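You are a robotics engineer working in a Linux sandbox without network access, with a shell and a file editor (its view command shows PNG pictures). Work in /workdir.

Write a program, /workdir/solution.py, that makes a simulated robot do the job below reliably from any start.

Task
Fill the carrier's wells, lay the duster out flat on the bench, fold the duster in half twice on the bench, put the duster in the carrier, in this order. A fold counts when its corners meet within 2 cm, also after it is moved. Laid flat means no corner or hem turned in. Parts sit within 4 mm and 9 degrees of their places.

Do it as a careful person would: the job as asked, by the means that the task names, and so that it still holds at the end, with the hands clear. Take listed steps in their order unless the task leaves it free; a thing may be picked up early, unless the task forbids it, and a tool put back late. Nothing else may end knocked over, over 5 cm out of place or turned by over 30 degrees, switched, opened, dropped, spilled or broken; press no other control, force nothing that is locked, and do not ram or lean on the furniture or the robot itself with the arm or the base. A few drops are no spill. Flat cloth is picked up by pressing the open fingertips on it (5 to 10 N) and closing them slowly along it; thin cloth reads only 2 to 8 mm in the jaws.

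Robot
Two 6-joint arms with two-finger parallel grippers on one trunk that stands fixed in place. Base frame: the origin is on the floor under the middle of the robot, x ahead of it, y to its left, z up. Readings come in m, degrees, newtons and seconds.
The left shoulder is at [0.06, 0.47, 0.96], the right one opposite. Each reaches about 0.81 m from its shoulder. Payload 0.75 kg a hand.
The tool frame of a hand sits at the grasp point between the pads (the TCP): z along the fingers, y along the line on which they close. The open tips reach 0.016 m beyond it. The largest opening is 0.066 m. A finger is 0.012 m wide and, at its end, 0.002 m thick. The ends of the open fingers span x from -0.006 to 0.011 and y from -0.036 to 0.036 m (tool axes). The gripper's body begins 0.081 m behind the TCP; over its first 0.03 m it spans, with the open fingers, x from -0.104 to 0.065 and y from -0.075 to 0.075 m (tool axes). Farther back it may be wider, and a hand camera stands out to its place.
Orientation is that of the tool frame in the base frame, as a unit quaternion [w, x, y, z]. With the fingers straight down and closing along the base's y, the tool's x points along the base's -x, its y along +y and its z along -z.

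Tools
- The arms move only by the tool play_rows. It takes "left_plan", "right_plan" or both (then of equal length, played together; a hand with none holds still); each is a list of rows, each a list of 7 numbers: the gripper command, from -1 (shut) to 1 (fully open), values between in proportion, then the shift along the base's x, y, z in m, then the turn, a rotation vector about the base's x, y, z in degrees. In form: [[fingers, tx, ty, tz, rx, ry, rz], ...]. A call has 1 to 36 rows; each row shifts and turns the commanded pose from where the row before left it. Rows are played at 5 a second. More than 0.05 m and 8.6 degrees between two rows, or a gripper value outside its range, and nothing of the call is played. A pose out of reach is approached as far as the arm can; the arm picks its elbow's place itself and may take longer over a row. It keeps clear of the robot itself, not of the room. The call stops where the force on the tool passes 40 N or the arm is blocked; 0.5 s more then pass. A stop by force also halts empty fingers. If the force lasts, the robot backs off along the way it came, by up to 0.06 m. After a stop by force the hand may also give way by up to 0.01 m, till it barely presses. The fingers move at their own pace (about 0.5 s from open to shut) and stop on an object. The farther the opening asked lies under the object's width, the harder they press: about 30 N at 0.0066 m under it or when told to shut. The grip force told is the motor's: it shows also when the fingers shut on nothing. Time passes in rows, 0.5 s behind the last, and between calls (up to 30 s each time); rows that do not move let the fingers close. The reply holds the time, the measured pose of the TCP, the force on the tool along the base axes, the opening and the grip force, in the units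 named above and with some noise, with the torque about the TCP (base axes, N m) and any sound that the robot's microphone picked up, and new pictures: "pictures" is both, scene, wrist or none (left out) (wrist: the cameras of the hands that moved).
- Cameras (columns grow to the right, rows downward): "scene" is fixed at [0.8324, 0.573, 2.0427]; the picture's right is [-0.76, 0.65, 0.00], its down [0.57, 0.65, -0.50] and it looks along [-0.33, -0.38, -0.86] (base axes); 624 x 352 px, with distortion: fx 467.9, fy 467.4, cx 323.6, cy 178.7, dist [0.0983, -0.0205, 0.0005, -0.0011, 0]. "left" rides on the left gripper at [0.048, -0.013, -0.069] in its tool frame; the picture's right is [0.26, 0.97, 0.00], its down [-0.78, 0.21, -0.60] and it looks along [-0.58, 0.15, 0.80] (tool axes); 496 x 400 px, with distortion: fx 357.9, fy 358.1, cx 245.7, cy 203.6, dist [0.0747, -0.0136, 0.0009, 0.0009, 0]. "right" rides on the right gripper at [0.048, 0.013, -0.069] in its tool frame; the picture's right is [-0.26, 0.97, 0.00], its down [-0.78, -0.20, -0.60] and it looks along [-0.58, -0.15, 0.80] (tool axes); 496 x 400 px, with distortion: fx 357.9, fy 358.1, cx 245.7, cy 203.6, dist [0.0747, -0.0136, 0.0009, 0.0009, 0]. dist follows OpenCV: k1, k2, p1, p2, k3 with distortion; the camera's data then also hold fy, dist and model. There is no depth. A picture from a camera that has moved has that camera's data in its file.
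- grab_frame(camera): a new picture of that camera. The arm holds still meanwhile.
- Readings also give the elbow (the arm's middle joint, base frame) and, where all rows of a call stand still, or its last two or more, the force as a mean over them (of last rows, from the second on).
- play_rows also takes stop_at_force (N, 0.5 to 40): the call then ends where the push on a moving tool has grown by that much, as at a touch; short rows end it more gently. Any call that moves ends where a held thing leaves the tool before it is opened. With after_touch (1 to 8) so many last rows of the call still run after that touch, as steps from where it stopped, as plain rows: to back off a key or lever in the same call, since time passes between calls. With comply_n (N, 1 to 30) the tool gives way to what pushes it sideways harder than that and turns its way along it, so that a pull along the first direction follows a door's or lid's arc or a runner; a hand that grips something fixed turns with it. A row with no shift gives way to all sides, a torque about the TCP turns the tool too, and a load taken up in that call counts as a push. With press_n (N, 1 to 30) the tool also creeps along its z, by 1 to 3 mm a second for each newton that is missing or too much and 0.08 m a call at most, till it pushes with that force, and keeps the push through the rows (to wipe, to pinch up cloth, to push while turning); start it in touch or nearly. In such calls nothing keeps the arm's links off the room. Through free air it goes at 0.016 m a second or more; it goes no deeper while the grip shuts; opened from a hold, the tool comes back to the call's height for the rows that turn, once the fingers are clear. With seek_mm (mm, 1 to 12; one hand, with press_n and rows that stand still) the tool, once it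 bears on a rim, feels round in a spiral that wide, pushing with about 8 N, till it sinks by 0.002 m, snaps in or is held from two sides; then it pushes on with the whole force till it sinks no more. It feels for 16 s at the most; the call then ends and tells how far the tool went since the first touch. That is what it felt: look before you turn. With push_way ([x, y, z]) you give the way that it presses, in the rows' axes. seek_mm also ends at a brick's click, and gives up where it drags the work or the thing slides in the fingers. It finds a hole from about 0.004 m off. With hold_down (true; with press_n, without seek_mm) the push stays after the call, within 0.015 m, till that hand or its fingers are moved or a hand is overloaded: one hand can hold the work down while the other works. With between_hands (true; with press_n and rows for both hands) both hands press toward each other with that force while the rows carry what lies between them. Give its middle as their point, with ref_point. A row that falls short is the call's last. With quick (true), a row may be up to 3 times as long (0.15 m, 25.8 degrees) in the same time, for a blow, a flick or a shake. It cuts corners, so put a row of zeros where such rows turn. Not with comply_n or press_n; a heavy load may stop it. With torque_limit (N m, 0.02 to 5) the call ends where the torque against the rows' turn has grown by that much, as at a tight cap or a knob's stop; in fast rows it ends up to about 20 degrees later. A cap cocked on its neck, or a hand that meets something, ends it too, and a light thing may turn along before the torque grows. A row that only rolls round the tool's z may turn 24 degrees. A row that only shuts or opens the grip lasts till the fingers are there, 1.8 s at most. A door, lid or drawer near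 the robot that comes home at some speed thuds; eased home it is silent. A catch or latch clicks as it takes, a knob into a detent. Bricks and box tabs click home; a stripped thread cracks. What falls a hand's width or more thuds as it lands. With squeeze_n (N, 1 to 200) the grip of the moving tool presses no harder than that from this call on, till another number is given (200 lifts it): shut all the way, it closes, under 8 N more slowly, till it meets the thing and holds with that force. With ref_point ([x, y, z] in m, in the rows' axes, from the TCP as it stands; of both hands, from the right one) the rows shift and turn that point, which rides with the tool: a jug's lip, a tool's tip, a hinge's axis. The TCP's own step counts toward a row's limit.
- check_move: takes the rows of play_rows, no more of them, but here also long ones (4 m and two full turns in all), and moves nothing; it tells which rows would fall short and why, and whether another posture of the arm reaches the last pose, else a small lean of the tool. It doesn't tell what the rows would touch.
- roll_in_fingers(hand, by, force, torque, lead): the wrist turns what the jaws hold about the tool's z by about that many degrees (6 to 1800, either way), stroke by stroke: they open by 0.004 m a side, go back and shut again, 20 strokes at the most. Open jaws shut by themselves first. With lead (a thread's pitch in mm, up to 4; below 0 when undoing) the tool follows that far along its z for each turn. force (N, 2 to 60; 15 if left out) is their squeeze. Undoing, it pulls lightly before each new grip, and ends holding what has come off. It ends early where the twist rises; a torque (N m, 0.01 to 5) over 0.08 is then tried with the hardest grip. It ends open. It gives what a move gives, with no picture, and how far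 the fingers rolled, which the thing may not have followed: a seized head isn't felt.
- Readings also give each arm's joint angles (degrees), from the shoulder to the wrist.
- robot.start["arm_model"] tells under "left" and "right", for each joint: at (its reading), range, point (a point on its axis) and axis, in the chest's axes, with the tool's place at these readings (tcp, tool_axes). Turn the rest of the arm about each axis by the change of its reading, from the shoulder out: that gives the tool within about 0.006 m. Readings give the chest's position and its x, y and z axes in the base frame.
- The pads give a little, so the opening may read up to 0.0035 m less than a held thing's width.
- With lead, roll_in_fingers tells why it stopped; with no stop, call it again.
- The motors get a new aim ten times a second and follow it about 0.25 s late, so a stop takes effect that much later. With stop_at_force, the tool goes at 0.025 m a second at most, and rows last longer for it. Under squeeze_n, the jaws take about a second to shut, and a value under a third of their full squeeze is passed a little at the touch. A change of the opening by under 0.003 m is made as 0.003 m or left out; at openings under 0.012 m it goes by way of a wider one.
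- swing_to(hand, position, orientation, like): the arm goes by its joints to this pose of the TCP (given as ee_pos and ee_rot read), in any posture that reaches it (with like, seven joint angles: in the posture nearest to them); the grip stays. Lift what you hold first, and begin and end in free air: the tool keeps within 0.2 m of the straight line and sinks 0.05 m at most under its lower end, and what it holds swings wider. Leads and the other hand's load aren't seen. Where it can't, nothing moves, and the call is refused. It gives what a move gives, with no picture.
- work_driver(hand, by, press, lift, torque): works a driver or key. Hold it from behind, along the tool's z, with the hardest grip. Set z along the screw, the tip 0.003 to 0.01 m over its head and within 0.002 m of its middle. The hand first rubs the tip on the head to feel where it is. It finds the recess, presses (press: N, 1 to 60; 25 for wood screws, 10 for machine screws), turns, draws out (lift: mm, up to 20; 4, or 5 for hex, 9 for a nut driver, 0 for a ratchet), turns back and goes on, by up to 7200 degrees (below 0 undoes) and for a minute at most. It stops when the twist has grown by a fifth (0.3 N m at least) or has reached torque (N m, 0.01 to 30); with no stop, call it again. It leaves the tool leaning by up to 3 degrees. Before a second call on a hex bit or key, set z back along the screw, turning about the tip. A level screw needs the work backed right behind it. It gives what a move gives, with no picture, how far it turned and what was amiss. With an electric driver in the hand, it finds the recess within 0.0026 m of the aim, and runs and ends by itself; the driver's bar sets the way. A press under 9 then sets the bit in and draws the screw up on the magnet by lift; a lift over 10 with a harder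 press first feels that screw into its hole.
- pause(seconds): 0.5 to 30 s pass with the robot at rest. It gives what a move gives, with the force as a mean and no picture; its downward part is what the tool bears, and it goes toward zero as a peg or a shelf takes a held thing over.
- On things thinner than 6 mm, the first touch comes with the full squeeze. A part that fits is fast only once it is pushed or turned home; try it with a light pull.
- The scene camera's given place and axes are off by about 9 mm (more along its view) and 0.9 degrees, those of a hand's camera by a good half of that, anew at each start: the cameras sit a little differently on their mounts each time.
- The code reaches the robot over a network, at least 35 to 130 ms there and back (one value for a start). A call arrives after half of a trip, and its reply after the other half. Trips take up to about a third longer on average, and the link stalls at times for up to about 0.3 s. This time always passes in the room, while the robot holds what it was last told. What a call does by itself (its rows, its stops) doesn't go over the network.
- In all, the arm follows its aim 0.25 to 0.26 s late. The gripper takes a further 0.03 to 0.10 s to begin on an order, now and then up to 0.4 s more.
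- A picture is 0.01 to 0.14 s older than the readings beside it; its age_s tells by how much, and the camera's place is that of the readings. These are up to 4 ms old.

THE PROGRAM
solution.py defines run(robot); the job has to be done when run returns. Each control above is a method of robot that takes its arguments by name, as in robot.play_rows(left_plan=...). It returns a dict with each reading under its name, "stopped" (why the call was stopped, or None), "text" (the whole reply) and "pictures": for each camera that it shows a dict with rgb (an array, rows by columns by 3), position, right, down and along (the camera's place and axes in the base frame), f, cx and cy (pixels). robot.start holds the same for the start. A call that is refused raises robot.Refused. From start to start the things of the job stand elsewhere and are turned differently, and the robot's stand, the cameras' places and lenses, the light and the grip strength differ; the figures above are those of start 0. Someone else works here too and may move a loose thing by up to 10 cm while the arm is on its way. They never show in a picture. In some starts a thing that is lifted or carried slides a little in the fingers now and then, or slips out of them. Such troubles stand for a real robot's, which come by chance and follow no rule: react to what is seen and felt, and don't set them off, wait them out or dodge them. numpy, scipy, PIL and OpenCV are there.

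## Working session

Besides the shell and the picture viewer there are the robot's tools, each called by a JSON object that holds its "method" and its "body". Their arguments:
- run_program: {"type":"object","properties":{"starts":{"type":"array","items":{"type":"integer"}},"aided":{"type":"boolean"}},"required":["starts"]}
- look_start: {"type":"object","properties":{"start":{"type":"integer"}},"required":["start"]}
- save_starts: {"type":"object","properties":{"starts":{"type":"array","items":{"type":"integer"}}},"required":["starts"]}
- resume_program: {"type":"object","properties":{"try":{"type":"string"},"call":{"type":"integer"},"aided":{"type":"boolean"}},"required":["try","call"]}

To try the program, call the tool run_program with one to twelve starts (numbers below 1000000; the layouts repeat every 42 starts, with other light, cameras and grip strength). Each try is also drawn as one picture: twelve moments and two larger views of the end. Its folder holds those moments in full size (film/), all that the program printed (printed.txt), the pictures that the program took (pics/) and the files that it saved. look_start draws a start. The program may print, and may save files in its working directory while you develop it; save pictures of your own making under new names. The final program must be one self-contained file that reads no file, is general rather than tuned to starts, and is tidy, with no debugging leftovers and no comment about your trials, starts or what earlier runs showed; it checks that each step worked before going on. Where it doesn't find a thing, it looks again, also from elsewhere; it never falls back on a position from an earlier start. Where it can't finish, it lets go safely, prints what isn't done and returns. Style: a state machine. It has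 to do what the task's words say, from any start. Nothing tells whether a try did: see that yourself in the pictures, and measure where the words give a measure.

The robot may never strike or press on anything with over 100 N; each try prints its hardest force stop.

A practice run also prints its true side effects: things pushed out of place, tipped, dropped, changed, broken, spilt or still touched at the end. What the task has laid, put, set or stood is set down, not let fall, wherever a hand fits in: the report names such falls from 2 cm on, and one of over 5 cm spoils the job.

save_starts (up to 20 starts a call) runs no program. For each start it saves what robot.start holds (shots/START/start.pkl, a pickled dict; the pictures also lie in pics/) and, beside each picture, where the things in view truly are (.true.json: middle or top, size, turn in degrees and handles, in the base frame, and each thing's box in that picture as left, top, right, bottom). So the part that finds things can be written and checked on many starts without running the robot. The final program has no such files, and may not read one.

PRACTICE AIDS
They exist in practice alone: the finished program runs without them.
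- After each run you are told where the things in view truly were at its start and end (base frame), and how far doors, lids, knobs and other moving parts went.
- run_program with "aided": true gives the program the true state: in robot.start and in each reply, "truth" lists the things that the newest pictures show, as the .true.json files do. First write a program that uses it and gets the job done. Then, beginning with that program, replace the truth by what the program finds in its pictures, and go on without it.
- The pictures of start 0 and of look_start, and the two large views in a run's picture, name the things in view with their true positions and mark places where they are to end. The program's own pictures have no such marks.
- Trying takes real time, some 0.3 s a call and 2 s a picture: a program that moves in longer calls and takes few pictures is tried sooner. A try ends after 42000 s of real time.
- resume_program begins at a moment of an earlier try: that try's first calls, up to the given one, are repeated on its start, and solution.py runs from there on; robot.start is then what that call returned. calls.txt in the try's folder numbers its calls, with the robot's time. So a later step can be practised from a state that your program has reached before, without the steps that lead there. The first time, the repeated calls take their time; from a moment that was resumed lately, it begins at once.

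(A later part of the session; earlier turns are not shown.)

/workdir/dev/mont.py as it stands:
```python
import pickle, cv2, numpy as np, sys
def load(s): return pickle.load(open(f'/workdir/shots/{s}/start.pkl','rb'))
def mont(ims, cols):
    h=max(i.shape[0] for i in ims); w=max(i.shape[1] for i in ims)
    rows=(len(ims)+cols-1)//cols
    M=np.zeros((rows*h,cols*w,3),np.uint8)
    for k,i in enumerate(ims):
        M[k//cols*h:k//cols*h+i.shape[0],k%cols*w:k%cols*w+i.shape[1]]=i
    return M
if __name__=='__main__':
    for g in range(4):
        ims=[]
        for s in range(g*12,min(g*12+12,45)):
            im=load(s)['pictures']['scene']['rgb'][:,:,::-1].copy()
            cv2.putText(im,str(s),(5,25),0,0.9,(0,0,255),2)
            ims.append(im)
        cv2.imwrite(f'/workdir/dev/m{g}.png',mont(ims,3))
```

```bash
cd /workdir/dev; sed -n 276,500p e_cloth.py
```

```text
END_HOLD = 0.068    # between the hold on the once folded duster's end and its hems
SCOOP = 0.028       # how far a finger goes under the folded duster's crease
NEAREST = 0.252     # the least x at which a hand on the bench keeps clear of the robot's stand
HELD = 0.0008       # least opening of fingers that hold cloth

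# A way to pinch: the opening, how closely the hand follows the inner finger, by how many degrees it tilts onto the
# outer finger, and the width above which the fingers are stuck on a fold whose inner layers are loose.
Pinch = collections.namedtuple("Pinch", "opening follow tilt most", defaults=(0.0, 0.0, OPENING))
ONE_PLY, TWO_PLY = Pinch(0.036, 0.7, 3.2), Pinch(0.045, 1.0, 3.2, 0.007)

# Where a hold was taken, the bearings (from the hand's yaw) of the hem that it carries and of the way out of the
# cloth, and how much of that hem's length it takes up.
Hold = collections.namedtuple("Hold", "tool hem outward inset", defaults=(0.0, 90.0, 0.034))


def edge_hold(tool, inward):
    return Hold(tool, outward=bearing(-inward) - bearing(tool[:3, 1]) + 90)


def yaw_of(arm):
    """The hand's yaw, were it stood upright."""
    axis = np.cross(arm.tool[:3, 2], -UP)
    return bearing(turn(unit(axis) * np.arccos(-arm.tool[2, 2])) @ arm.tool[:3, 1]) - 90


def easiest(arm, tools, suits=lambda tool: True, easy=0.93):
    """The first pose well within reach, else the least stretched one within reach at all, else None."""
    for tool in sorted(tools, key=lambda tool: max(arm.stretch(tool), easy)):
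        if arm.stretch(tool) < 0.965 and suits(tool) and arm.reaches(tool):
            return tool
    return None


def has_room(tool, opening, solids):
    """Whether a hand with its fingertips near the bench keeps clear of the robot's stand and of the solids."""
    points = apply(tool, hand_points(opening))
    points[:, 2] = np.maximum(points[:, 2], BENCH + 0.005)
    return min(tool[0, 3], backed(tool, 0.12)[0, 3]) > NEAREST and clearance(points, solids) > 0.003


def aloft(arm, point, rotation, easy=0.93):
    """A pose with the fingertips at a point, leaning out of a rotation as far as the reach needs, or None."""
    most = 43 + 400 * np.clip(point[2] - BENCH - 0.02, 0, 0.1)
    tools = [holding(tilted(rotation, way(arm.toward(point)), lean), point) for lean in (*np.arange(0, most, 2.5), -10, -20, -30)]
    return easiest(arm, tools, lambda tool: tool[2, 2] < -np.cos(np.radians(most)), easy)


def tilted(rotation, toward, degrees):
    """The rotation with the fingertips pointing that much farther along a level direction."""
    return turn(np.cross(toward, UP) * np.radians(degrees)) @ rotation


def raised(arm, height):
    tool = aloft(arm, arm.tip + UP * height, arm.tool[:3, :3])
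    return backed(arm.tool, height) if tool is None else tool


def clear_of_bench(arm, height=0.12):
    if arm.tip[2] > BENCH + height:
        return arm.tool
    tool = aloft(arm, at_height(arm.tip, BENCH + height), hand(yaw_of(arm)))
    return backed(arm.tool, height) if tool is None else tool


def hand_solid(tool, margin):
    """The gripper's body as an obstacle for the other hand."""
    return tool @ pose(position=(-0.02, 0, -0.25)), np.array([0.085, 0.075, 0.11]), margin


def over_hem(arm, point, inward, solids, style, freedom=20):
    """A pose with one fingertip on the cloth and the other on the bench beside the hem, or None."""
    toward, tools = arm.toward(point), []
    for change, lean in itertools.product(sorted(range(-freedom, freedom + 1, 10), key=abs), (*range(0, 46, 5), -15)):
        closing = way(bearing(inward) + change)
        rotation = tilted(hand(toward + wrap(bearing(closing) + 90 - toward, 180), lean), closing, style.tilt)
        tools.append(holding(rotation, point + (style.opening / 2 - LIP) * closing))
    return easiest(arm, tools, lambda tool: has_room(tool, style.opening, solids)
                   and arm.reaches(pinching(tool, inward, style, 0.01)))


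def pinching(tool, inward, style, width):
    """The pose of a hand that began its pinch at this one, when its fingers have come to that width."""
    closing = np.sign(tool[:3, 1] @ inward) * unit(at_height(tool[:3, 1], 0))
    return shifted(tool, style.follow * (style.opening - width) / 2 * closing)


def scooping(point, inward, tilt, width):
    """The pose of a hand that tilts onto its outer finger, with that finger's tip at a point."""
    return holding(hand(bearing(inward) - 90, tilt, bearing(inward)), point, TIP - (0, width / 2, 0))


def sawing(arm, point, inward, solids):
    """Poses that work a fingertip under the crease at a point, or None. It saws along the crease so as to drag no cloth in."""
    sways = 0.012 * np.r_[0, np.tile([1, 0, -1, 0], 5)]
    points = point + np.outer(np.linspace(-0.02, SCOOP, len(sways)), inward) + np.outer(sways, np.cross(inward, UP))
    for change, first in itertools.product((0, -8, 8, -16), (36, 39, 42, 45, 33)):
        tools = [scooping(at, way(bearing(inward) + change), tilt, OPENING) for at, tilt in zip(points, np.linspace(first, first + 8, len(points)))]
        if has_room(tools[0], OPENING, solids) and arm.reaches(tools[0]) and easiest(arm, tools[-1:]) is not None:
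            return tools
    return None


def over_corner(arm, tip, other, solids):
    """A pose for pinching a tip, its way into the cloth, and the way of the hem that runs toward another point.

    The fingers close along that hem if the arm can reach so, else across it."""
    side = np.sign(np.cross(tip.inward, other - tip.point)[2]) or 1.0
    along = way(bearing(tip.inward) + side * min(tip.angle, 100) / 2)
    across = side * np.cross(along, UP)
    tool = over_hem(arm, tip.point + MARGIN * across, along, solids, ONE_PLY)
    if tool is not None:
        return tool, along, along
    return over_hem(arm, tip.point + 0.018 * along, across, solids, ONE_PLY, 30), across, along


def lane(carrier, *least):
    """A frame for the work between the carrier and the bench's left end; the duster's near right corner is to lie at its origin."""
    frame = holding(spin(min(bearing(carrier[:3, 0]), 0.0)), apply(carrier, (0.215, 0.228, 0)), np.array([SIDE, 0, 0]))
    least = np.minimum(least, (np.inf, apply(carrier, (-0.1, 0.345, 0))[1]))
    return shifted(frame, frame[:3, :2] @ np.maximum(least - frame[:2, 3], 0))


class ClothHands:
    """What the hands can do with the duster. Each step raises a Setback where it fails."""

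    def __init__(self, rig):
        self.rig, self.left, self.right = rig, rig.left, rig.right
        self.holds = {}
        self.carrier, self.solids = None, []

    def press_on(self, arm, tool, opening, force):
        """Bring the fingertips down to a pose and press them on what lies there."""
        if tool is None:
            raise Setback("a place on the duster is out of reach")
        rig = self.rig
        rig.move({arm: [shifted(tool, UP * 0.08), shifted(tool, UP * 0.045)]}, grips={arm: order(opening)}, squeeze_n=200)
        rig.move({arm: shifted(tool, UP * 0.025)}, speed=0.08)
        rig.move({arm: shifted(tool, UP * 0.009)}, speed=0.06)
        if length(gap(arm.tool, shifted(tool, UP * 0.009))[3:]) > 0.012:
            raise Setback("the hand did not get to the duster")
        rig.play({arm: [None] * 6}, press_n=force, push_way=DOWN)

    def slide(self, arm, tools, opening):
        """Press on the duster at the first pose and slide it, with all its layers, to the last."""
        if any(tool is None for tool in tools):
            raise Setback("a place is out of reach")
        self.press_on(arm, tools[0], opening, 3)
        if tools[1:]:
            lows = [apply(tool, hand_points(opening))[:, 2].min() for tool in (arm.tool, *tools[1:])]
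            self.rig.move({arm: [shifted(tool, UP * (lows[0] - low)) for tool, low in zip(tools[1:], lows[1:])]},
                          speed=0.05, press_n=3, push_way=DOWN)
            note(self.rig, 'SLID', arm, tools[-1])  # DEV
        self.rig.move({arm: raised(arm, 0.05)}, speed=0.1)

    def pinch(self, arm, tool, inward, style):
        """Press the fingertips on the cloth, close them slowly along it and lift; without a good hold, smooth it out again."""
        rig = self.rig
        self.press_on(arm, tool, style.opening, 7)
        widths = np.r_[np.arange(style.opening, 0.006, -0.005), 0, 0]
        tools = [pinching(tool, inward, style, max(width, 0.004)) for width in widths]
        rows = [np.r_[order(width), step[3:], 0, 0, 0].tolist() for width, step in zip(widths[1:], map(gap, tools, tools[1:]))]
        rig.take(rig.robot.play_rows(**{arm.side + "_plan": rows}, press_n=7, push_way=DOWN))
        arm.grip = -1.0
        if rig.reply["stopped"]:
            print('   GATHER', rig.reply["stopped"][60:200], arm.force, rig.other(arm).force)  # DEV
            rig.set_grip(arm, 0)
        rig.move({arm: shifted(arm.tool, UP * 0.025)}, speed=0.08)
        note(rig, 'PINCH', arm)  # DEV
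        if HELD + 0.0003 <= arm.width < style.most:
            return True
        rig.move({arm: shifted(tools[-1], 0.012 * UP)}, speed=0.08)
        self.stroke({arm: -inward})
        return False

    def carry(self, goals, speed=0.2):
        """Take the hands that hold the duster through their poses (with no speed, one a row), and see that it came along."""
        if any(tool is None for tools in goals.values() for tool in tools):
            raise Setback("a place is out of reach")
        widths = {arm: arm.width for arm in goals}
        if speed is None:
            self.rig.play(goals, quick=True)
        else:
            self.rig.move(goals, speed)
        for arm, tools in goals.items():
            note(self.rig, 'carried', arm, tools[-1])  # DEV
            if arm.width < HELD <= widths[arm]:
                raise Setback("the duster slipped out of the fingers")
            if length(gap(arm.tool, tools[-1])[3:]) > 0.04:
                raise Setback("a hand that carries the duster was held up")

    def stroke(self, ways):
        """Open the fingers, stroke the hem outward with the inner ones and lift them off."""
        self.rig.play({arm: [None] * 3 for arm in ways}, dict.fromkeys(ways, order(GAPE)))
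        strokes = {}
        for arm, outward in ways.items():
            rotation = tilted(hand(yaw_of(arm)), outward, 8)
            tools = (aloft(arm, arm.tip + out * outward - UP * 0.003, rotation, 0.95) for out in np.linspace(0.012, 0.044, 9))
            tools = list(itertools.takewhile(lambda tool: tool is not None and has_room(tool, GAPE, self.solids), tools))
            strokes[arm] = [tools[0], tools[-1]] if tools else [arm.tool] * 2
        self.rig.move(strokes, speed=0.08)
        self.rig.move({arm: clear_of_bench(arm) for arm in ways})

    def release(self):
        self.stroke({arm: way(yaw_of(arm) + hold.outward) for arm, hold in self.holds.items()})
        self.holds.clear()

    def put_down(self):
        """Lay down what may still be held: where it was taken if that is near, else in the open."""
        holds = self.holds
        park(self.rig, *(arm for arm in self.rig.arms if arm not in holds))
        if all(arm.tip[2] < BENCH + 0.15 for arm in holds):
            tools = {arm: hold.tool if length(gap(arm.tool, hold.tool)[3:]) < 0.12 else arm.tool for arm, hold in holds.items()}
            self.rig.move({arm: shifted(tool, UP * (0.012 - clearance(apply(tool, hand_points(GAPE)), self.solids)))
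                           for arm, tool in tools.items()}, speed=0.1)
            self.release()
        elif len(holds) == 1:
            self.trail_out(*holds)
        else:
            self.lay_away(min(length(self.left.tip - self.right.tip), 0.3))

    # -------- one hand on a crumpled duster

    def dragging(self, tip, goal, inward):
        """Poses for dragging a tip to a goal with the left hand's fingertips, or None."""
        arm, turned = self.left, wrap(bearing(inward) - bearing(tip.inward))
```

```bash
cd /workdir/dev; sed -n 500,700p e_cloth.py; cat /workdir/solution.py
```

```text
        arm, turned = self.left, wrap(bearing(inward) - bearing(tip.inward))
        points = np.linspace(tip.point + 0.018 * tip.inward, goal + 0.018 * inward, 5)
        yaws = arm.toward(points[2]) + np.linspace(-0.5, 0.5, 5) * np.clip(turned, -100, 100)
        tools = [aloft(arm, point, hand(yaw)) for point, yaw in zip(points, yaws)]
        return tools if all(tool is not None and has_room(tool, 0, self.solids) for tool in tools) else None

    def overhang(self, points):
        """How far points of the duster lie too near the bench's edge, or the robot, to be pinched."""
        return np.maximum(-0.146 - apply(inverse(self.carrier), points)[..., 0], NEAREST - 0.005 - points[..., 0])

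    def standing_on(self, outline, near):
        """A hand, and a pose for it with both fingertips on the duster, as close to a point as may be."""
        spots = outline.grid.points(BENCH)[::5, ::5][outline.mask[::5, ::5]]
        spots = spots[self.overhang(spots) < -0.018]
        depths = outline.depth(spots) if len(spots) else np.zeros(0)
        spots = spots[depths > min(0.022, 0.8 * depths.max(initial=0))]
        for arm, spot in itertools.product(self.rig.arms, spots[np.argsort(length(spots - near))]):
            tool = aloft(arm, spot, hand(arm.toward(spot)))
            if tool is not None and has_room(tool, OPENING, self.solids):
                park(self.rig, self.rig.other(arm))
                return arm, tool
        raise Setback("the duster is out of reach")

    def draw_in(self, outline):
        """Slide the part of the duster that lies nearest the robot farther onto the bench."""
        arm, tool = self.standing_on(outline, outline.rim[self.overhang(outline.rim).argmax()])
        ends = [aloft(arm, apply(tool, TIP) + 0.055 * way(toward), tool[:3, :3]) for toward in (0, 30, 60)]
        self.slide(arm, [tool, next((end for end in ends if end is not None and has_room(end, GAPE, self.solids)), None)], GAPE)

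    def take_top(self, arm, tool):
        """Pinch the top layer alone, with both fingertips on it."""
        closing = unit(at_height(tool[:3, 1], 0))
        if not any(self.pinch(arm, tool, closing, Pinch(opening)) for opening in (0.035, 0.05, OPENING)):
            raise Setback("the fingers got no hold of the duster")
        self.holds[arm] = Hold(arm.tool)

    def peeling(self, outline):
        """Poses that take the folded duster's top layer back over the last crease, or None."""
        corners = outline.corners()
        ahead = unit(corners[1:3].mean(0) - corners[[0, 3]].mean(0))
        if length(corners[3] - corners[0]) < 0.72 * SIDE:
            start, end = (corners[3] + 0.06 * ahead + across * np.cross(ahead, UP) for across in (0.035, 0.3))
        else:
            start, end = (corners[[0, 3]].mean(0) + across * ahead for across in (0.05, 0.27))
        tools = [aloft(self.left, start + share * (end - start) + UP * height, hand(bearing(ahead)))
                 for share, height in ((0, 0), (0.15, 0.075), (0.5, 0.105), (0.85, 0.07), (1, 0.025))]
        clear = outline.depth(start) > 0.02 and apply(inverse(self.carrier), end)[1] > 0.22
        return tools if clear and all(tool is not None and has_room(tool, GAPE, self.solids) for tool in tools) else None

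    def peel(self, tools):
        park(self.rig, self.right)
        self.take_top(self.left, tools[0])
        self.holds[self.left] = Hold(tools[0], outward=-90)
        self.carry({self.left: tools[1:]}, speed=0.12)
        self.release()

    def fetch(self, outline):
        """Pinch the duster's top layer and lift it, so that it falls open, and trail it out. Returns where it was let go."""
        arm, tool = self.standing_on(outline, outline.middle - way(np.random.uniform(-60, 60)))
        self.take_top(arm, tool)
        self.carry({arm: [clear_of_bench(arm, 0.3)]})
        return self.trail_out(arm)

    def trail_out(self, arm):
        """Lay the duster that hangs from one hand down in a line, its lowest corner first. Returns where it was let go."""
        frame = lane(self.carrier, 0.275, -0.01)
        legs = (((0.06, 0.12, 0.5), (-0.05, 0.08, 0.5), (0.03, 0.1, 0.3), (0.22, 0.19, 0.1), (0.37, 0.26, 0.025))
                if arm is self.left else ((0.16, 0.12, 0.42), (0.14, 0.11, 0.2), (0.06, 0.04, 0.025)))
        self.carry({arm: [aloft(arm, point, hand(arm.toward(point))) for point in apply(frame, legs)]})
        self.release()
        return apply(frame, legs[-1])

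    # -------- both hands on a hem

    def take_corner(self, arm, tip, other, solids):
        """Look at a tip closely and pinch it by the hem that runs toward another point."""
        for _ in range(3):
            outline = close_look(self.rig, arm, tip.point + 0.02 * tip.inward)
            near = [seen for seen in outline.tips() if length(seen.point - tip.point) < 0.05]
            if not near:
                draw(self.rig, outline, 'lost')  # DEV
                raise Setback("the duster's corner is no longer where it was seen")
            tip = outline.sharpened(min(near, key=lambda seen: length(seen.point - tip.point) + seen.angle / 2000))
            tool, inward, along = over_corner(arm, tip, other, solids)
            draw(self.rig, outline, 'tip', [] if tool is None else apply(tool, [TIP + [0, s * GAPE / 2, 0] for s in (1, -1)]))  # DEV
            if self.pinch(arm, tool, inward, ONE_PLY):
                yaw = yaw_of(arm)
                self.holds[arm] = Hold(arm.tool, bearing(along) - yaw, bearing(-inward) - yaw, 0.024 + 0.004 * (inward @ along))
                return
        raise Setback("the fingers got no hold of the duster")

    def take_hem(self, first, second):
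        """The right hand takes one tip, then the left hand the other."""
        park(self.rig, self.left)
        self.take_corner(self.right, first, second.point, self.solids)
        self.take_corner(self.left, second, first.point, self.solids + [hand_solid(self.right.tool, 0.02)])
        self.carry({arm: [raised(arm, 0.07)] for arm in self.holds})

    @property
    def whole_hem(self):
        """The distance of hands that hold a whole hem between them."""
        return SIDE - sum(hold.inset for hold in self.holds.values())

    def hem_poses(self, frame, span, legs):
        """Poses of the hands that carry a hem along the frame. A leg is (x, height) or (x, height, lean, toward)."""
        goals, apart = {}, np.clip(400 * (0.26 - span), 0, 35)      # on a short hem the hands lean away from each other
        for arm, y, side in ((self.right, 0.0, 1), (self.left, span, -1)):
            ahead, goals[arm] = bearing(frame[:3, 0]), []
            for x, z, lean, toward in ((*leg, apart, 90)[:4] for leg in legs):
                rotation = hand(ahead + side * 90 - self.holds[arm].hem, lean, ahead + side * toward)
                goals[arm].append(aloft(arm, apply(frame, (x, y + self.holds[self.right].inset, z)), rotation))
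        return goals

    def carry_hem(self, frame, span, legs, speed=0.2):
        self.carry(self.hem_poses(frame, span, legs), speed)

    def put_hem(self, frame, span):
        """Set the held hem down along the frame's y axis, drawn straight, so that its corners fall outward."""
        self.carry_hem(frame, span, [(MARGIN + 0.02, 0.04, 25, 90)], speed=0.1)
        self.carry_hem(shifted(frame, -0.006 * frame[:3, 1]), span + 0.012, [(MARGIN, 0.014, 25, 90)], speed=0.06)
        self.release()

    def hang_up(self):
        """Lift the hem and draw the hands apart, to its length or until it is taut. Returns their distance."""
        left, right, pulls = self.left, self.right, []
        span = min(length(left.tip - right.tip) - 0.003, self.whole_hem)
        self.carry_hem(lane(self.carrier, 0.275, -0.01), span, [(0.07, 0.38)])
        away = unit(at_height(left.tip - right.tip, 0))
        while span < self.whole_hem - 0.01 and len(pulls) < 20:
            before = length(left.tip - right.tip)
            self.carry({left: [shifted(left.tool, away * 0.012)]}, speed=0.08)
            pulls.append((right.force - left.force) @ away / 2)
            span = length(left.tip - right.tip)
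            if span - before < 0.006 or pulls[-1] - pulls[0] > 2.5:
                return span - 0.008
        return self.whole_hem

    def draw_over_edge(self, frame, span):
        """Lower the hanging duster before the bench and draw it over the edge, till its lower hem lies at the frame's origin."""
        before = apply(inverse(frame) @ self.carrier, [(-0.185, 0.25, 0), (-0.185, 0.55, 0)])[:, 0].min()
        self.carry_hem(frame, span, [(before, 0.38)])
        self.rig.take(self.rig.robot.pause(seconds=1.0))
        hems(self.rig, 'hung')  # DEV
        self.carry_hem(frame, span, [(before, 0.27)])
        self.carry_hem(frame, span, [(-0.02, 0.26), (0.09, 0.22), (0.17, 0.175)], speed=0.15)
        self.carry_hem(frame, span, [(0.2, 0.16)], speed=0.06)
        hems(self.rig, 'drawn')  # DEV

    def lay_away(self, span):
        """Lay the hanging duster out from the bench's edge on, and let go as far away as the right hand reaches."""
        frame = lane(self.carrier, 0.28, -0.01)
        self.draw_over_edge(frame, span)
        ends = itertools.product(np.arange(0.32, 0.15, -0.01), np.arange(0.015, 0.05, 0.01))
        for reach, height in sorted(ends, key=lambda end: end[1] - 0.5 * end[0]):
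            last = self.hem_poses(frame, span, [(reach, height)])[self.right][0]
            if last is not None and has_room(last, GAPE, self.solids):
                break
        print('   LAY span %.3f release at %.3f %.3f' % (span, reach, height))  # DEV
        if reach < 0.285:       # too short to lay it flat: its near corners are to be taken next
            self.carry_hem(frame, span, [(0.235, 0.17)], speed=0.08)
        self.carry_hem(frame, span, [(reach - 0.02, 0.09), (reach, height)], speed=0.15)
        self.release()

    def swing_out(self, span):
        """Swing the hanging duster out, so that its far hem lands beyond the hands' reach, and draw it straight."""
        frame = lane(self.carrier, 0.275, -0.01)
        for reach in np.arange(0.31, 0.15, -0.01):
            if self.hem_poses(frame, span, [(reach + 0.005, 0.365)])[self.right][0] is not None:
                break
        print('   SWING span %.3f reach %.3f' % (span, reach))  # DEV
        legs = [(reach - short, height) for short, height in
                ((0.27, 0.365), (0.18, 0.365), (0.09, 0.365), (0, 0.365), (0, 0.345), (0.025, 0.245), (0.07, 0.16), (0.09, 0.14))]
        self.carry_hem(frame, span, legs[:1])
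        self.rig.take(self.rig.robot.pause(seconds=2.0))
        self.carry_hem(frame, span, legs[1:], speed=None)
        self.carry_hem(frame, span, [(0.09, 0.085)], speed=0.12)
        self.put_hem(frame, span)

    # -------- folding

    def lower_corner(self, arm, expected, inward):
        """The tip that lies on the bench, seen from the hand above it; None while it is hidden."""
        view = self.rig.look(arm)
        outline, fingers = Outline(expected, 0.14, 0.001).add(view), view.on_level(view.pixels(arm.tip), BENCH)[0]
        tips = [outline.sharpened(tip) for tip in outline.tips(0.018) if tip.inward @ inward > 0.7 and length(tip.point - fingers) > 0.022]
        draw(self.rig, outline, 'hem', [expected]); print('   CORNER', arm.side, [(((t.point - expected)[:2] * 1e3).round(), int(t.angle)) for t in tips])  # DEV
        return min(tips, key=lambda tip: tip.point @ inward, default=None)

    def lower_hem(self, frame):
        """Carry the held hem back till both lower corners have been seen. Returns their frame, or None if they lie badly."""
        tips, aside = {}, 0.0
        self.carry_hem(frame, self.whole_hem, [(0.15, 0.125, 20, 145)], speed=0.1)
        for leg in ((0.11, 0.095), (0.08, 0.075), (0.05, 0.06), (0.02, 0.055)):
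            self.carry_hem(shifted(frame, aside * frame[:3, 1]), self.whole_hem, [(*leg, 45, 145)], speed=0.1)
            for arm, y, inward in ((self.right, 0, 45), (self.left, SIDE, -45)):
                tip = None if arm in tips else self.lower_corner(arm, apply(frame, (0.02, y + aside, 0)), frame[:3, :3] @ way(inward))
                if tip is not None:
                    tips[arm], aside = tip, np.clip(apply(inverse(frame), tip.point)[1] - y, -0.04, 0.01)
            if len(tips) == 2:
                right, left = tips[self.right].point, tips[self.left].point
                found = holding(spin(bearing(left - right) - 90.4), (left + right) / 2, np.array([0.005, SIDE / 2 + 0.003, 0]))
import sys; sys.path.insert(0,'/workdir/dev')
from x_tr import *
@guarded
def run(robot):
    job,st=again('203_start52',343,robot); k=variant(); s=(0,0.5)[k]; print('VAR',s)
    P=lambda *L:[(a,b*s,c,d,e*s) for a,b,c,d,e in L]
    traced(job,style=Pinch(0.05,1.0,2.9,0.012),rise=P((0.065,0.016,0.08,-15,15),(0.105,0.027,0.103,-40,20)),land=(P((-0.156,0.032,0.105,-70,20),(-0.111,0.026,0.092,-70,15),(-0.071,0.02,0.07,-60,8)),P((-0.041,0.01,0.045,-50,0),(-0.027,0.002,0.028,-43,0),(-0.021,0,0.018,-40,0))),pics=False)
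```

```bash
cd /workdir/dev; cat x_tr.py; cat t76.py; cat t72.py; cat s.py; cat devutil.py | head -120
```

```text
from devjob import *
def traced(job,style=TWO_PLY,hold=0.068,rise=None,land=None,release=None,pics=True):
    h=job.hands; rig=job.rig; corners=job.outline.corners(); arm=h.left; along=unit(corners[3]-corners[0]); ahead=np.cross(along,UP); M=np.array([ahead,along,UP])
    c0=tcorners(rig); o=np.argsort(c0[:,1]); r,q=o[:2],o[2:]; q=q[np.argsort(c0[q,2])]; outer=[j for j in r if (j-q[0])%2][0]; order_=[*q,[j for j in r if j!=outer][0],outer]; base=at_height(c0[q[0]],BENCH)
    def T(say,pic=False):
        c=tcorners(rig); print('T %-8s w%.1f'%(say,arm.width*1e3),*['|%4d%4d%3d'%tuple((M@(c[j]-base)*1e3).round()) for j in order_])
        if pic and pics:
            v=rig.look(h.right); p=v.pixels(arm.tip).ravel(); a=cv2.resize(cv2.getRectSubPix(np.uint8(np.clip(v.rgb[...,::-1],0,255)),(125,100),tuple(map(float,p)))[::-1,::-1],(300,240),interpolation=cv2.INTER_CUBIC)
            b=np.uint8(np.clip(rig.look(arm).rgb[0:240,100:400,::-1],0,255))[::-1,::-1]; cv2.imwrite('g%04d.png'%rig.robot.n,np.vstack([a,b]))
    right=h.edge_point(arm,corners[0],ahead,along,hold); left=h.edge_point(arm,corners[3],ahead,-along,hold-0.005)
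    rig.move({h.right:h.right.aiming(hand(bearing(along),30),corners[3],0.62,(0.0,-0.2))},speed=0.25,grips={h.right:1}); before=h.watch_corner(corners[3],-along,ahead); T('start')
    import e_cloth; e_cloth.TWO_PLY=style; h.take_edge(right,along); T('lifted',1)
    h.carry_edge(right,along,rise or [(0.065,0.016,0.08,-15,15),(0.105,0.027,0.103,-32,20)]); left=left+np.nan_to_num(h.watch_corner(corners[3],-along,ahead)-before); T('top',1)
    for k,legs in enumerate(land or ([(-0.156,0.032,0.092,-32,20),(-0.112,0.026,0.068,-25,15),(-0.073,0.02,0.043,-25,8)],[(-0.04,0.014,0.023,-25,0),(-0.029,0,0.02,-25,0)])):
        h.carry_edge(left,along,legs,speed=0.05 if k else 0.1); T('leg%d'%k,k)
    if release: release(h,arm,left,along,T)
    else:
        rig.play({arm:[None]*3},{arm:order(GAPE)}); T('open',1); h.stroke({arm:along})
    h.holds.clear(); T('end'); c=tcorners(rig); print('MAX %.0f'%(length(c[:,None]-c).max()*1e3))
    rig.move({arm:overhead(arm,left-0.07*along+0.015*ahead,0.3)}); cv2.imwrite('g%04d.png'%rig.robot.n,cv2.resize(np.uint8(np.clip(rig.look(arm).rgb[0:320,90:410,::-1],0,255))[::-1,::-1],(480,480)))
    return left,along,T
def pat(job,corner,along,T,inset=0.008,side=0.008,force=7,gape=0.06):
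    h=job.hands; rig=job.rig; arm=h.left; ahead=np.cross(along,UP)
    tool=aloft(arm,corner-inset*along+(side+gape/2)*ahead,hand(bearing(along)))
    rig.move({arm:[shifted(tool,UP*0.06-0.035*along),shifted(tool,UP*0.018-0.035*along)]},grips={arm:order(gape)})
    rig.move({arm:shifted(tool,UP*0.011)},speed=0.05); T('over')
    rig.play({arm:[None]*8},press_n=force,push_way=DOWN); T('pressed'); note(rig,' T z',arm)
    rig.move({arm:shifted(tool,UP*0.06)},speed=0.08); T('patted')
# error budget of fold 2 (ahead, along) in mm
from devjob import *
import glob,re
num=lambda f:int(re.search(r'_?(\d+)_[^/]*$',f)[1]); I=lambda v:'%4d%4d'%tuple((v*1e3).round()[:2])
print('run            open hold   w   |seen    |true@watch|later   |outer-aim|inner-aim|  wing at watch (outer, inner; z)')
for d in sorted(sum((glob.glob('/workdir/runs/%s_start*'%a) for a in sys.argv[1:]),[])):
    L=open(d+'/log.txt').read().split('\n'); V=sorted(glob.glob(d+'/views/*'),key=num); var=['0.045','0.068']
    def C(f): return np.array(getview(f).truth['duster']['own_corners'])
    for i,l in enumerate(L):
        if 'VARIANT' in l: var=l.split()[2:]
        if 'DRAGGED' not in l: continue
        n=int(l.split()[0]); k=[num(f) for f in V].index(n)
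        if k+1>=len(V): continue
        a,b,c=C(V[k-2]),C(V[k]),C(V[k+1]); o=np.argsort(a[:,1]); r=o[:2]; q=o[2:]
        along=unit(at_height(a[q].mean(0)-a[r].mean(0),0)); M=np.array([np.cross(along,UP),along,UP])
        lowl=q[np.argmin(a[q,2])]; outer=[j for j in r if (j-lowl)%2][0]; inner=[j for j in r if j!=outer][0]
        seen=np.r_[[float(x) for x in re.search(r'\[([^\]]*)\]',l)[1].split()],0]/1e3; w=float(re.search(r' w (\S+)',L[i-1])[1])
        tip=np.array([float(x) for x in re.search(r'tip \[([^\]]*)\]',L[i-1])[1].split()])
        aim=a[q].mean(0)+seen-along*(np.interp(w,(2.5,3.1),(0,0.009))*('206' in d)+0.045-float(var[0]))
        print('%-14s'%(d[14:17]+':'+d.split('start')[1]+':%d'%n),'%5s'%var[0],var[1][-2:],w,'|',I(M@seen),'|',I(M@(b-a)[q].mean(0)),'|',I(M@(c-b)[q].mean(0)),'|',I(M@(c[outer]-aim)),'|',I(M@(c[inner]-aim)),'|',*(I(M@(b[j]-tip))+'%4d'%((b[j]-tip)[2]*1e3) for j in (outer,inner)))
# packets after fold 2: picture, variant, width, true corners
from devjob import *
import glob,re
ims=[]
def cs(l): return np.array([[int(x) for x in m.split()] for m in re.findall(r'\[([^\]]*)\]',l)])
for d in sorted(sum((glob.glob('/workdir/runs/%s_start*'%a) for a in sys.argv[1:]),[])):
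    L=open(d+'/log.txt').read().split('\n'); num=lambda f:int(re.search(r'_?(\d+)_[^/]*$',f)[1])
    for i,l in enumerate(L):
        if 'HEMS strip' in l:
            c=cs(l); seg=list(itertools.takewhile(lambda x:'STATE' not in x,L[i:])); t='\n'.join(seg)
            c=c[np.argsort(c[:,1])]; r=c[:2][np.argsort(c[:2,2])]; q=c[2:][np.argsort(c[2:,2])]
            out=[d.split('start')[1],l.split()[0],' '.join(L[i-1].split()[2:]),'R',r[1]-r[0],'L',q[1]-q[0],'w',*re.findall(r'(?:PINCH|carried).* w (\S+)',t)[::3],'B',*re.findall(r'BEHIND (\d+)',t)]
            p=[x for x in seg if 'HEMS packet' in x]
            if p and 'sides' in t:
                c=cs(p[0]); c=c[np.argsort(c[:,2])]; out+=['max %.0f'%length(c[:,None]-c).max(),*(c[1:]-c[0]),re.sub(r'[. ]+',' ',re.search(r'sides (.*) strays',t)[1]).replace('corners','')]
                n=int(p[0].split()[0]); top=[f for f in sorted(glob.glob(d+'/top_*')) if num(f)>n][0]
                im=cv2.resize(cv2.imread(top)[130:350,130:350],(260,260)); cv2.putText(im,d.split('start')[1]+':'+l.split()[0],(3,14),0,0.5,(0,0,255),1); ims.append(im)
            print(re.sub(r'\[ ','[',re.sub(' +',' ',' '.join(map(str,out)))))
ims+=[ims[0]*0]*(-len(ims)%6); cv2.imwrite('v.png',np.vstack([np.hstack(ims[i:i+6]) for i in range(0,len(ims),6)]))
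# one line per start: the steps
import sys,glob,re
AB={'open_duster':'O','fold_first':'F1','fold_second':'F2','stow_duster':'**STOW**','unfold_duster':'U','check_wells':'WELLS'}
for d in sorted(glob.glob('/workdir/runs/%s_start*'%sys.argv[1]),key=lambda d:int(d.split('start')[1])):
    out=[]; cur=''
    for l in open(d+'/log.txt'):
        w=l.split()
        if len(w)<2: continue
        if w[1]=='TRUE': cur+=' (%s'%w[3][1:]
        elif w[1]=='SPREAD': cur+=' s'+w[3]
        elif w[1]=='STATE': out.append(cur+') '+AB[w[4]]+'#'+w[0]); cur=''
        elif w[1]=='SWING': cur+=' sw'
        elif w[1]=='LAY': cur+=' lay'
        elif w[1]=='SLID': cur+=' slid'
        elif w[1]=='HEMS' and w[2]=='drawn': cur+=' d'
        elif w[1]=='PINCH' and len(sys.argv)>2: cur+=' '+re.search(r' w (\S+)',l)[1]
        elif re.match(r'[a-z_]+:$',w[1]): cur+=' !'+''.join(x[0] for x in w[2:])
        elif 'CRASH' in l or 'one' in w[1]: cur+=l.strip()
    print(d.split('start')[1],''.join(out),cur)
import sys, pickle, time, os, copy
from a_core import *
np.set_printoptions(precision=4,suppress=True,linewidth=200)
def quiet():
    sys.stdout=open('log.txt','w',buffering=1)
def truth_of(reply):
    return {t['name']:t for t in reply.get('truth',[])}
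def pack(view):
    v=copy.copy(view); v.rgb=view.rgb.astype(np.uint8); return v
def unpack(v):
    v.rgb=v.rgb.astype(np.float32); return v
class Proxy:
    """counts calls; logs them"""
    def __init__(self,robot,n=0):
        self._r=robot; self.n=n; self.start=robot.start; self.Refused=robot.Refused; self.last=None; self.verbose=False
    def __getattr__(self,name):
        if name.startswith('_'): raise AttributeError(name)
        f=getattr(self._r,name)
        def g(**k):
            self.n+=1
            r=f(**k); self.last=r
            if self.verbose or r.get('stopped'): print('   STOP',str(r.get('stopped'))[11:90])
            if 'out of reach' in r.get('text',''): print('   #%d'%self.n,[l for l in r['text'].split('\n') if 'out of reach' in l])
            return r
        return g
def save(name,rig,*more):
    rob=rig.robot; rig.robot=None; rep=rig.reply; rig.reply={k:v for k,v in rep.items() if k!='pictures'}
    os.makedirs('/workdir/ck',exist_ok=True)
    pickle.dump((rob.n,os.path.basename(os.getcwd()),rig,more),open('/workdir/ck/%s.pkl'%name,'wb'))
    rig.robot=rob; rig.reply=rep
    print('CHECKPOINT',name,'try',os.path.basename(os.getcwd()),'call',rob.n,file=sys.__stdout__); print('CHECKPOINT',name,rob.n)
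def load(name,robot):
    n,_,rig,more=pickle.load(open('/workdir/ck/%s.pkl'%name,'rb'))
    rig.robot=Proxy(robot,n)
    return (rig,)+more
def duster(rig,say=''):
    r=rig.robot.grab_frame(camera='scene'); d=truth_of(r).get('duster')
    if d: print(say,'#%d'%rig.robot.n,'open',d['lies_open'],'top',d['top_z'],'own',d['own_corners'],{k:v for k,v in d.items() if k not in('name','centre','corners','top_z','own_corners','lies_open','box')})
    return d

_look=Rig.look
def look(self,arm):
    v=_look(self,arm); os.makedirs('views',exist_ok=True); w=copy.copy(v); w.rgb=cv2.imencode('.png',np.uint8(np.clip(v.rgb,0,255)))[1]; w.clear=np.packbits(v.clear)
    w.width=arm.width; w.truth=truth_of(self.reply)
    pickle.dump(w,open('views/%03d_%s.pkl'%(self.robot.n,arm.side[0]),'wb')); return v
Rig.look=look
def getview(f):
    v=pickle.load(open(f,'rb')); v.rgb=cv2.imdecode(v.rgb,1).astype(np.float32); v.clear=np.unpackbits(v.clear).reshape(v.rgb.shape[:2])>0; return v
import builtins
_print=builtins.print
def numbered(proxy):
    builtins.print=lambda *a,**k:_print('%3d'%proxy.n,*a,**k)

def note(rig,say,arm,goal=None):
    T=arm.tool
    print('  ',say,arm.side[0],'t=%.0f'%rig.reply['time'],'tip',arm.tip.round(3),'lean %.0f'%np.degrees(np.arccos(-T[2,2])),'str %.2f'%arm.stretch(T),'F',arm.force,'w %.1f'%(arm.width*1e3),'' if goal is None else 'miss %s'%(gap(T,goal)[3:]*1e3).round(),(rig.reply['stopped'] or '')[:60])
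def true_duster(rig):
    d=truth_of(rig.reply).get('duster')
    return (np.array(d['own_corners']),d) if d else (None,None)
def draw(rig,o,name,marks=(),size=None):
    big=o.grid.shape[0]>300; size=size or (480 if big else 300)
    im=np.ascontiguousarray(o.rgb[...,::-1]); lo=np.zeros(2)
    if big and o.area>0:
        m=o.grid.cells(o.middle).astype(int); h=int(0.24/o.grid.step); lo=np.maximum(m-h,0); im=im[lo[0]:lo[0]+2*h,lo[1]:lo[1]+2*h]
    k=size/im.shape[0]; im=cv2.resize(im,None,fx=k,fy=k,interpolation=cv2.INTER_CUBIC)
    im=np.ascontiguousarray(im[::-1,::-1]); H=np.array(im.shape[:2])
    P=lambda p:tuple(int(v) for v in (H-(o.grid.cells(p)-lo+0.5)*k)[::-1])
    for t in o.tips(): cv2.line(im,P(t.point),P(t.point+t.inward*0.012),(255,0,0),1); cv2.putText(im,'%d/%.0f'%(t.angle,min(o.roughness(t),99)),P(t.point-t.inward*0.012),0,0.4,(255,0,0),1)
    c,d=true_duster(rig)
    if c is not None:
        for i,q in enumerate(c): cv2.circle(im,P(q),3,(0,0,255),1); cv2.putText(im,str(i),P(q-0.004),0,0.4,(0,0,255),1)
        if big: print('   TRUE open',d['lies_open'],'top',d['top_z'],'pairs(01 12 23 30 02 13)',np.round([length(c[i]-c[j])*1e3 for i,j in ((0,1),(1,2),(2,3),(3,0),(0,2),(1,3))]),'z',((c[:,2]-BENCH)*1e3).round())
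    for q in marks: cv2.drawMarker(im,P(q),(0,160,0),0,8)

    cv2.imwrite('%s_%04d_%s.png'%('top' if big else 'near',rig.robot.n,name),im)
    if big:
        os.makedirs('outl',exist_ok=True); pickle.dump((o.grid.low,o.grid.step,np.float16(o.colour),np.float16(o.creases),np.packbits(o.known),c,d),__import__('gzip').open('outl/%04d_%s.pkl.gz'%(rig.robot.n,name),'wb',1))
builtins.note=note; builtins.draw=draw
def hook_outline(Outline):
    _add=Outline.add
    def add(self,view):
        f,seen=self.grid.unwarp(view,view.rgb,self.height)
        if not hasattr(self,'rgb'): self.rgb=np.zeros(self.grid.shape+(3,),np.uint8)
        m=seen&~self.known; self.rgb[m]=np.clip(f[m],0,255)
        return _add(self,view)
    Outline.add=add

def stack(rig,say):
    d=truth_of(rig.robot.grab_frame(camera='scene')).get('duster')
    if d:
        c=np.array(d['own_corners']); low=np.argsort(c[:,2])
        print('STACK',say,'max %.0f'%(length(c[:,None]-c).max()*1e3),'xy %.0f'%(length((c[:,None]-c)[...,:2]).max()*1e3),((c[3]-UP*BENCH)*1e3).round().astype(int),'rel',*((c[:3]-c[3])*1e3).round().astype(int))
builtins.stack=stack
def hems(rig,say):
    d=truth_of(rig.robot.grab_frame(camera='scene')).get('duster')
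    if d: print('HEMS',say,*((np.array(d['own_corners'])-UP*BENCH)*1e3).round().astype(int))
builtins.hems=hems

def snap(rig,arm,name): cv2.imwrite('g%04d%s.png'%(rig.robot.n,name),np.uint8(np.clip(rig.look(arm).rgb[...,::-1],0,255)))
builtins.snap=snap
```

```bash
cd /workdir/runs; for r in 213 214; do grep -h " T \|EDGE\|DRAGGED\|MAX" ${r}_*/log.txt | cut -c1-110; done; grep -h "HEMS strip" 206_*/log.txt | cut -c1-120; cat ../dev/sol_cloth.py 2>/dev/null | head -20; ls ../dev/sol_*
```

```text
346    EDGE 0.0023 -0.0020
348    EDGE 0.0010 0.0000
351 T start    w65.5 |   0   0  1 |   0  -2  4 |   8-329  5 |   1-335  4
360 T lifted   w2.4 |  -2 -16  1 |  -2 -19  5 |  34-299 89 |  22-305 73
363 T top      w2.4 |  -2 -15  1 |  -2 -19  5 |  26-221140 |  10-222124
365 T leg0     w2.2 |  -2 -15  1 |  -2 -19  4 |   9 -58 88 |   2 -64 73
367 T leg1     w2.2 |  -2 -15  1 |  -1 -19  4 |  14 -10 47 |   3 -33 47
369 T open     w36.3 |  -2 -16  1 |  -1 -19  3 |   3   1 16 |  -3 -11 12
373 T end      w36.3 |  -3 -16  1 |  -3 -20  3 |   2   2 10 |  -5 -10  7
374 MAX 24
346    EDGE 0.0023 -0.0020
348    EDGE 0.0015 0.0000
351 T start    w65.5 |   0   0  1 |   0  -2  4 |   8-329  5 |   1-335  4
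360 T lifted   w2.2 |  -1 -14  1 |   0 -18  4 |  42-304 80 |  21-309 67
363 T top      w2.2 |  -1 -14  1 |   0 -18  4 |  42-231140 |  22-241125
365 T leg0     w2.2 |  -1 -14  1 |   0 -18  4 |  22 -72 95 |   8 -83 92
367 T leg1     w2.2 |  -1 -14  1 |   0 -18  4 |  15 -18 45 |   2 -38 47
369 T open     w36.3 |  -2 -14  1 |  -1 -18  3 |   0  -4 15 |  -3 -12 15
373 T end      w36.3 |  -4 -14  1 |  -2 -18  3 |  -1  -2 10 |  -5 -11 12
374 MAX 18
313 HEMS strip [317  30   1] [304  42   5] [340 346   2] [346 365   2]
161 HEMS strip [317 334   6] [338  13   3] [320   7   1] [329 344   1]
207 HEMS strip [288 379   5] [322  51   1] [300  58   5] [301 391   1]
524 HEMS strip [287 379   6] [286  45   1] [293  43  14] [286 377   9]
296 HEMS strip [308 344   8] [297  14  17] [290  17   4] [317 349   1]
342 HEMS strip [327 383   8] [310  50   8] [316  55   4] [337 387   1]
547 HEMS strip [325 359   3] [292  30   7] [287  37   4] [339 371   3]
232 HEMS strip [335 386   4] [318  58   3] [311  45   2] [335 382   1]
493 HEMS strip [316  19   1] [317  25  11] [338 354   5] [343 356   1]
138 HEMS strip [327 340  17] [287  11   6] [282   6   7] [317 341   1]
400 HEMS strip [285  25   3] [285  27   9] [324 350  14] [334 352  10]
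637 HEMS strip [304  28  15] [303  33   7] [337 362   3] [330 355  12]
156 HEMS strip [305 333   4] [303  19   3] [289   2   6] [302 336   1]
608 HEMS strip [311  42  10] [313  43   9] [342 377   3] [350 361   3]
140 HEMS strip [355 339  18] [320   8   7] [318   4   5] [346 339   1]
200 HEMS strip [348 374   1] [295  44   4] [298  47   7] [356 372  11]
137 HEMS strip [292 353   3] [291  24   7] [291  20   6] [294 353   1]
396 HEMS strip [296  42   2] [293  46   1] [317 377   1] [322 359   3]
import sys; sys.path.insert(0,'/workdir/dev')
from devjob import *
def run(robot):
    quiet(); job=resumed({'0':'filledb_0'}.get(START,'filled_'+START),robot); job.patience=7; job.run(job.inspect_duster)
../dev/sol_cloth.py
../dev/sol_cycle.py
../dev/sol_f2.py
../dev/sol_parts.py
../dev/sol_whole.py
```

```bash
cd /workdir/dev; python3 s.py 206 | cut -c1-420; cat mp.py
```

```text
85  (.24) O#39 slid (.31) O#47 d lay (.99) F1#87 d d sw !tdlhdnls (.99) F1#160 d d sw !tdlhdnls (.0) F1#232 d s13 s0 (.52) F2#295 !alotdsb s14 s0 (.49) F2#327 slid s16 s0 (.49) F2#341 (.27) U#367 (.43) U#381 (.44) U#395 (.54) U#419 d lay (.79) O#460 sw (.98) F1#497 d s12 s20 (.51) F2#546 s34 (.26) U#574 s60 (.5) U#590 (.58) U#606 (.26) U#618 (.29) O#633  d lay
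86  (.24) O#41 slid (.3) O#51 d lay (.0) F1#93 d d sw !tdlhdnls (.0) F1#167 d s14 s0 (.52) F2#215 slid s15 s0 (.5) F2#231 (.27) U#257 (.39) U#271 (.41) U#297 (.26) U#319 (.34) O#344 slid (.35) O#354 d lay (.47) O#397 slid (.47) O#407 sw (.0) F1#445 d s4 s3 (.5) F2#492 s12 s9 (.26) U#524 (.35) U#548 (.36) U#572 (.35) O#589 slid (.35) O#599  sw
87  (.24) O#35 slid (.32) O#45 d lay (.0) F1#87 d s7 s11 (.52) F2#137 (.29) U#165 (.44) U#179 (.33) U#203 (.32) O#220 slid (.34) O#230 d lay (.53) O#272 d lay (.83) O#313 sw (.0) F1#350 d s3 s4 (.51) F2#399 s10 s16 (.27) U#429 !tfgnhotd s6 s6 (.26) U#467 (.39) U#491 (.27) U#514 (.36) O#529 slid (.37) O#541 slid (.34) O#553 slid (.38) O#563  d lay
89  (.24) O#37 slid (.31) O#47 d lay (.98) O#91 sw !tdsootf (.7) O#124 slid (.49) O#132 sw (.98) F1#177 d d sw !tdlhdnls (.0) F1#248 d d sw !tdlhdnls (.98) F1#323 d d sw !tdlhdnls (.99) F1#397 d d sw !tdlhdnls (.98) F1#473 d d sw !tdlhdnls (.96) U#548 sw (.0) F1#588 d s10 s7 (.5) F2#636 s27 (.27) U#664 (.42) U#680 
91  (.24) O#35 slid (.32) O#43 d lay (.97) F1#83 d d s0 s1 (.53) F2#155 s7 s23 (.25) U#185 (.39) U#199 (.44) U#213 (.27) U#225 (.38) O#240 slid (.44) O#250 d lay (.81) O#285 sw (.99) F1#333 d d sw !tdlhdnls (.98) F1#399 d d sw !tdlhdnls (.98) F1#473 d d sw !tdlhdnls (.98) F1#541 d d s5 s0 (.51) F2#607 
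94  (.24) O#37 slid (.32) O#47 d lay (.0) F1#89 d s5 s15 (.53) F2#139 s49 (.27) U#167 (.41) U#181 (.37) U#195 (.27) U#217 (.41) O#242 d lay (.63) O#287 d lay (.67) O#327 d lay (.66) O#366 slid (.66) O#378 (.38) O#393 sw !apioor (.64) O#442 d lay (.56) O#479 d lay (.71) O#517 d lay (.81) O#559 (.47) O#576  d lay
95  (.24) O#37 slid (.31) O#47 d lay (.0) F1#89 d s18 s34 (.51) U#136 (.66) F1#150 d s6 s8 (.51) F2#199 (.27) U#225 (.41) U#239 (.35) U#253 (.26) U#265 (.35) O#280 d lay (.82) O#321 sw (.96) O#358 d lay (.99) O#398 sw (.98) O#435 !apotdioor (.98) O#449 sw (.0) O#486 d lay (.88) O#523 (.4) O#538 sw (.38) O#573 d lay (.98) O#614  sw
98  (.24) O#37 slid (.33) O#47 d lay (.0) F1#86 d s5 s0 (.51) F2#136 (.26) U#162 (.38) U#174 (.35) U#188 (.24) U#212 (.37) O#227 d lay (.44) O#272 sw (.9) O#309 d lay (.99) F1#348 d s6 s13 (.51) F2#395 s32 (.27) U#423 (.44) U#437 (.46) U#451 (.26) U#465 (.23) O#480 slid (.23) O#488 d lay (.58) O#527 slid (.6) O#538  sw
100  (.24) O#37 slid (.33) O#47 !ahtctdwhu d lay (.38) O#87 slid (.39) O#97 slid (.33) O#105 slid (.35) O#115 slid (.35) O#123 slid (.36) O#133 (.33) O#150 !tdcinlwiws (.33) O#158 !tdcinlwiws (.33) O#166 slid (.29) O#178 (.38) O#193 d lay !apioor d lay !apioor (.43) O#246 !tdcinlwiws (.42) O#269 !tdcinlwiws (.42) O#279 (.3) O#304 slid (.31) O#314 sw (.5) O#363 d lay !ahtctdwhu (.39) O#406 slid (.38) O#416 sw (.49) O#
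103  (.24) O#35 slid (.33) O#43 !tdsootf d lay (.36) O#86 slid (.37) O#96 slid (.36) O#106 slid (.33) O#116 (.22) O#133 slid (.24) O#143 d lay (.36) O#183 slid (.5) O#193 sw (.86) O#228 sw (.97) F1#265 d s19 s6 (.51) F2#312 (.25) U#338 (.41) U#352 (.42) U#376 (.2) U#388 (.33) O#405 slid (.33) O#413 d lay (.39) O#451 slid (.32) O#459 d lay (.58) O#498 slid (.54) O#510 !thdngttd (.55) O#548 !thdngttd (.55) O#574 
105  (.24) O#37 slid (.33) O#47 d lay (.71) O#101 sw (.99) F1#136 d (.51) U#182 (.6) F1#196 !apotdioor (.6) U#208 slid (.4) O#218 d lay (.48) O#257 slid (.44) O#267 slid (.45) O#277 (.4) O#302 slid (.41) O#312 slid (.33) O#320 d lay (.43) O#358 slid (.36) O#366 (.29) O#381 slid (.28) O#391 d lay (.32) O#431 slid (.32) O#442 d lay (.44) O#478 slid (.47) O#488 d lay (.74) O#525 d lay (.75) O#564 sw (.97) O#601  sw
108  (.24) O#37 slid (.31) O#47 d lay (.0) F1#89 d s8 s16 (.51) F2#160 !alotdsb s18 s19 (.5) F2#190 slid s15 s18 (.5) F2#206 (.26) U#232 (.42) U#246 (.45) U#260 (.5) U#286 d lay (.69) O#326 !tdcinlwiws (.69) O#336 d lay (.61) O#377 sw (.81) O#423 slid (.8) O#435 sw (.98) F1#474 d s12 s5 (.52) F2#523 s23 (.27) U#553 (.41) U#565 (.39) U#579 (.27) U#593 
import sys, cv2, glob, os
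sys.path.insert(0,'/workdir/dev')
from mont import mont
# usage: mp.py cols scale files...
cols=int(sys.argv[1]); sc=float(sys.argv[2]); ims=[]
for f in sys.argv[3:]:
    im=cv2.imread(f); im=cv2.resize(im,None,fx=sc,fy=sc,interpolation=cv2.INTER_AREA if sc<1 else cv2.INTER_CUBIC)
    cv2.putText(im,os.path.basename(f)[:-4],(3,14),0,0.5,(0,0,255),1); ims.append(im)
cv2.imwrite('/workdir/dev/v.png',mont(ims,cols))
```

```bash
cd /workdir/dev; R=../runs/206_start; python3 mp.py 4 0.7 ${R}85/top_0381* ${R}86/top_0271* ${R}87/top_0179* ${R}91/top_0199* ${R}94/top_0181* ${R}95/top_0239* ${R}98/top_0437* ${R}108/top_0246*
```

```text
(no output)
```

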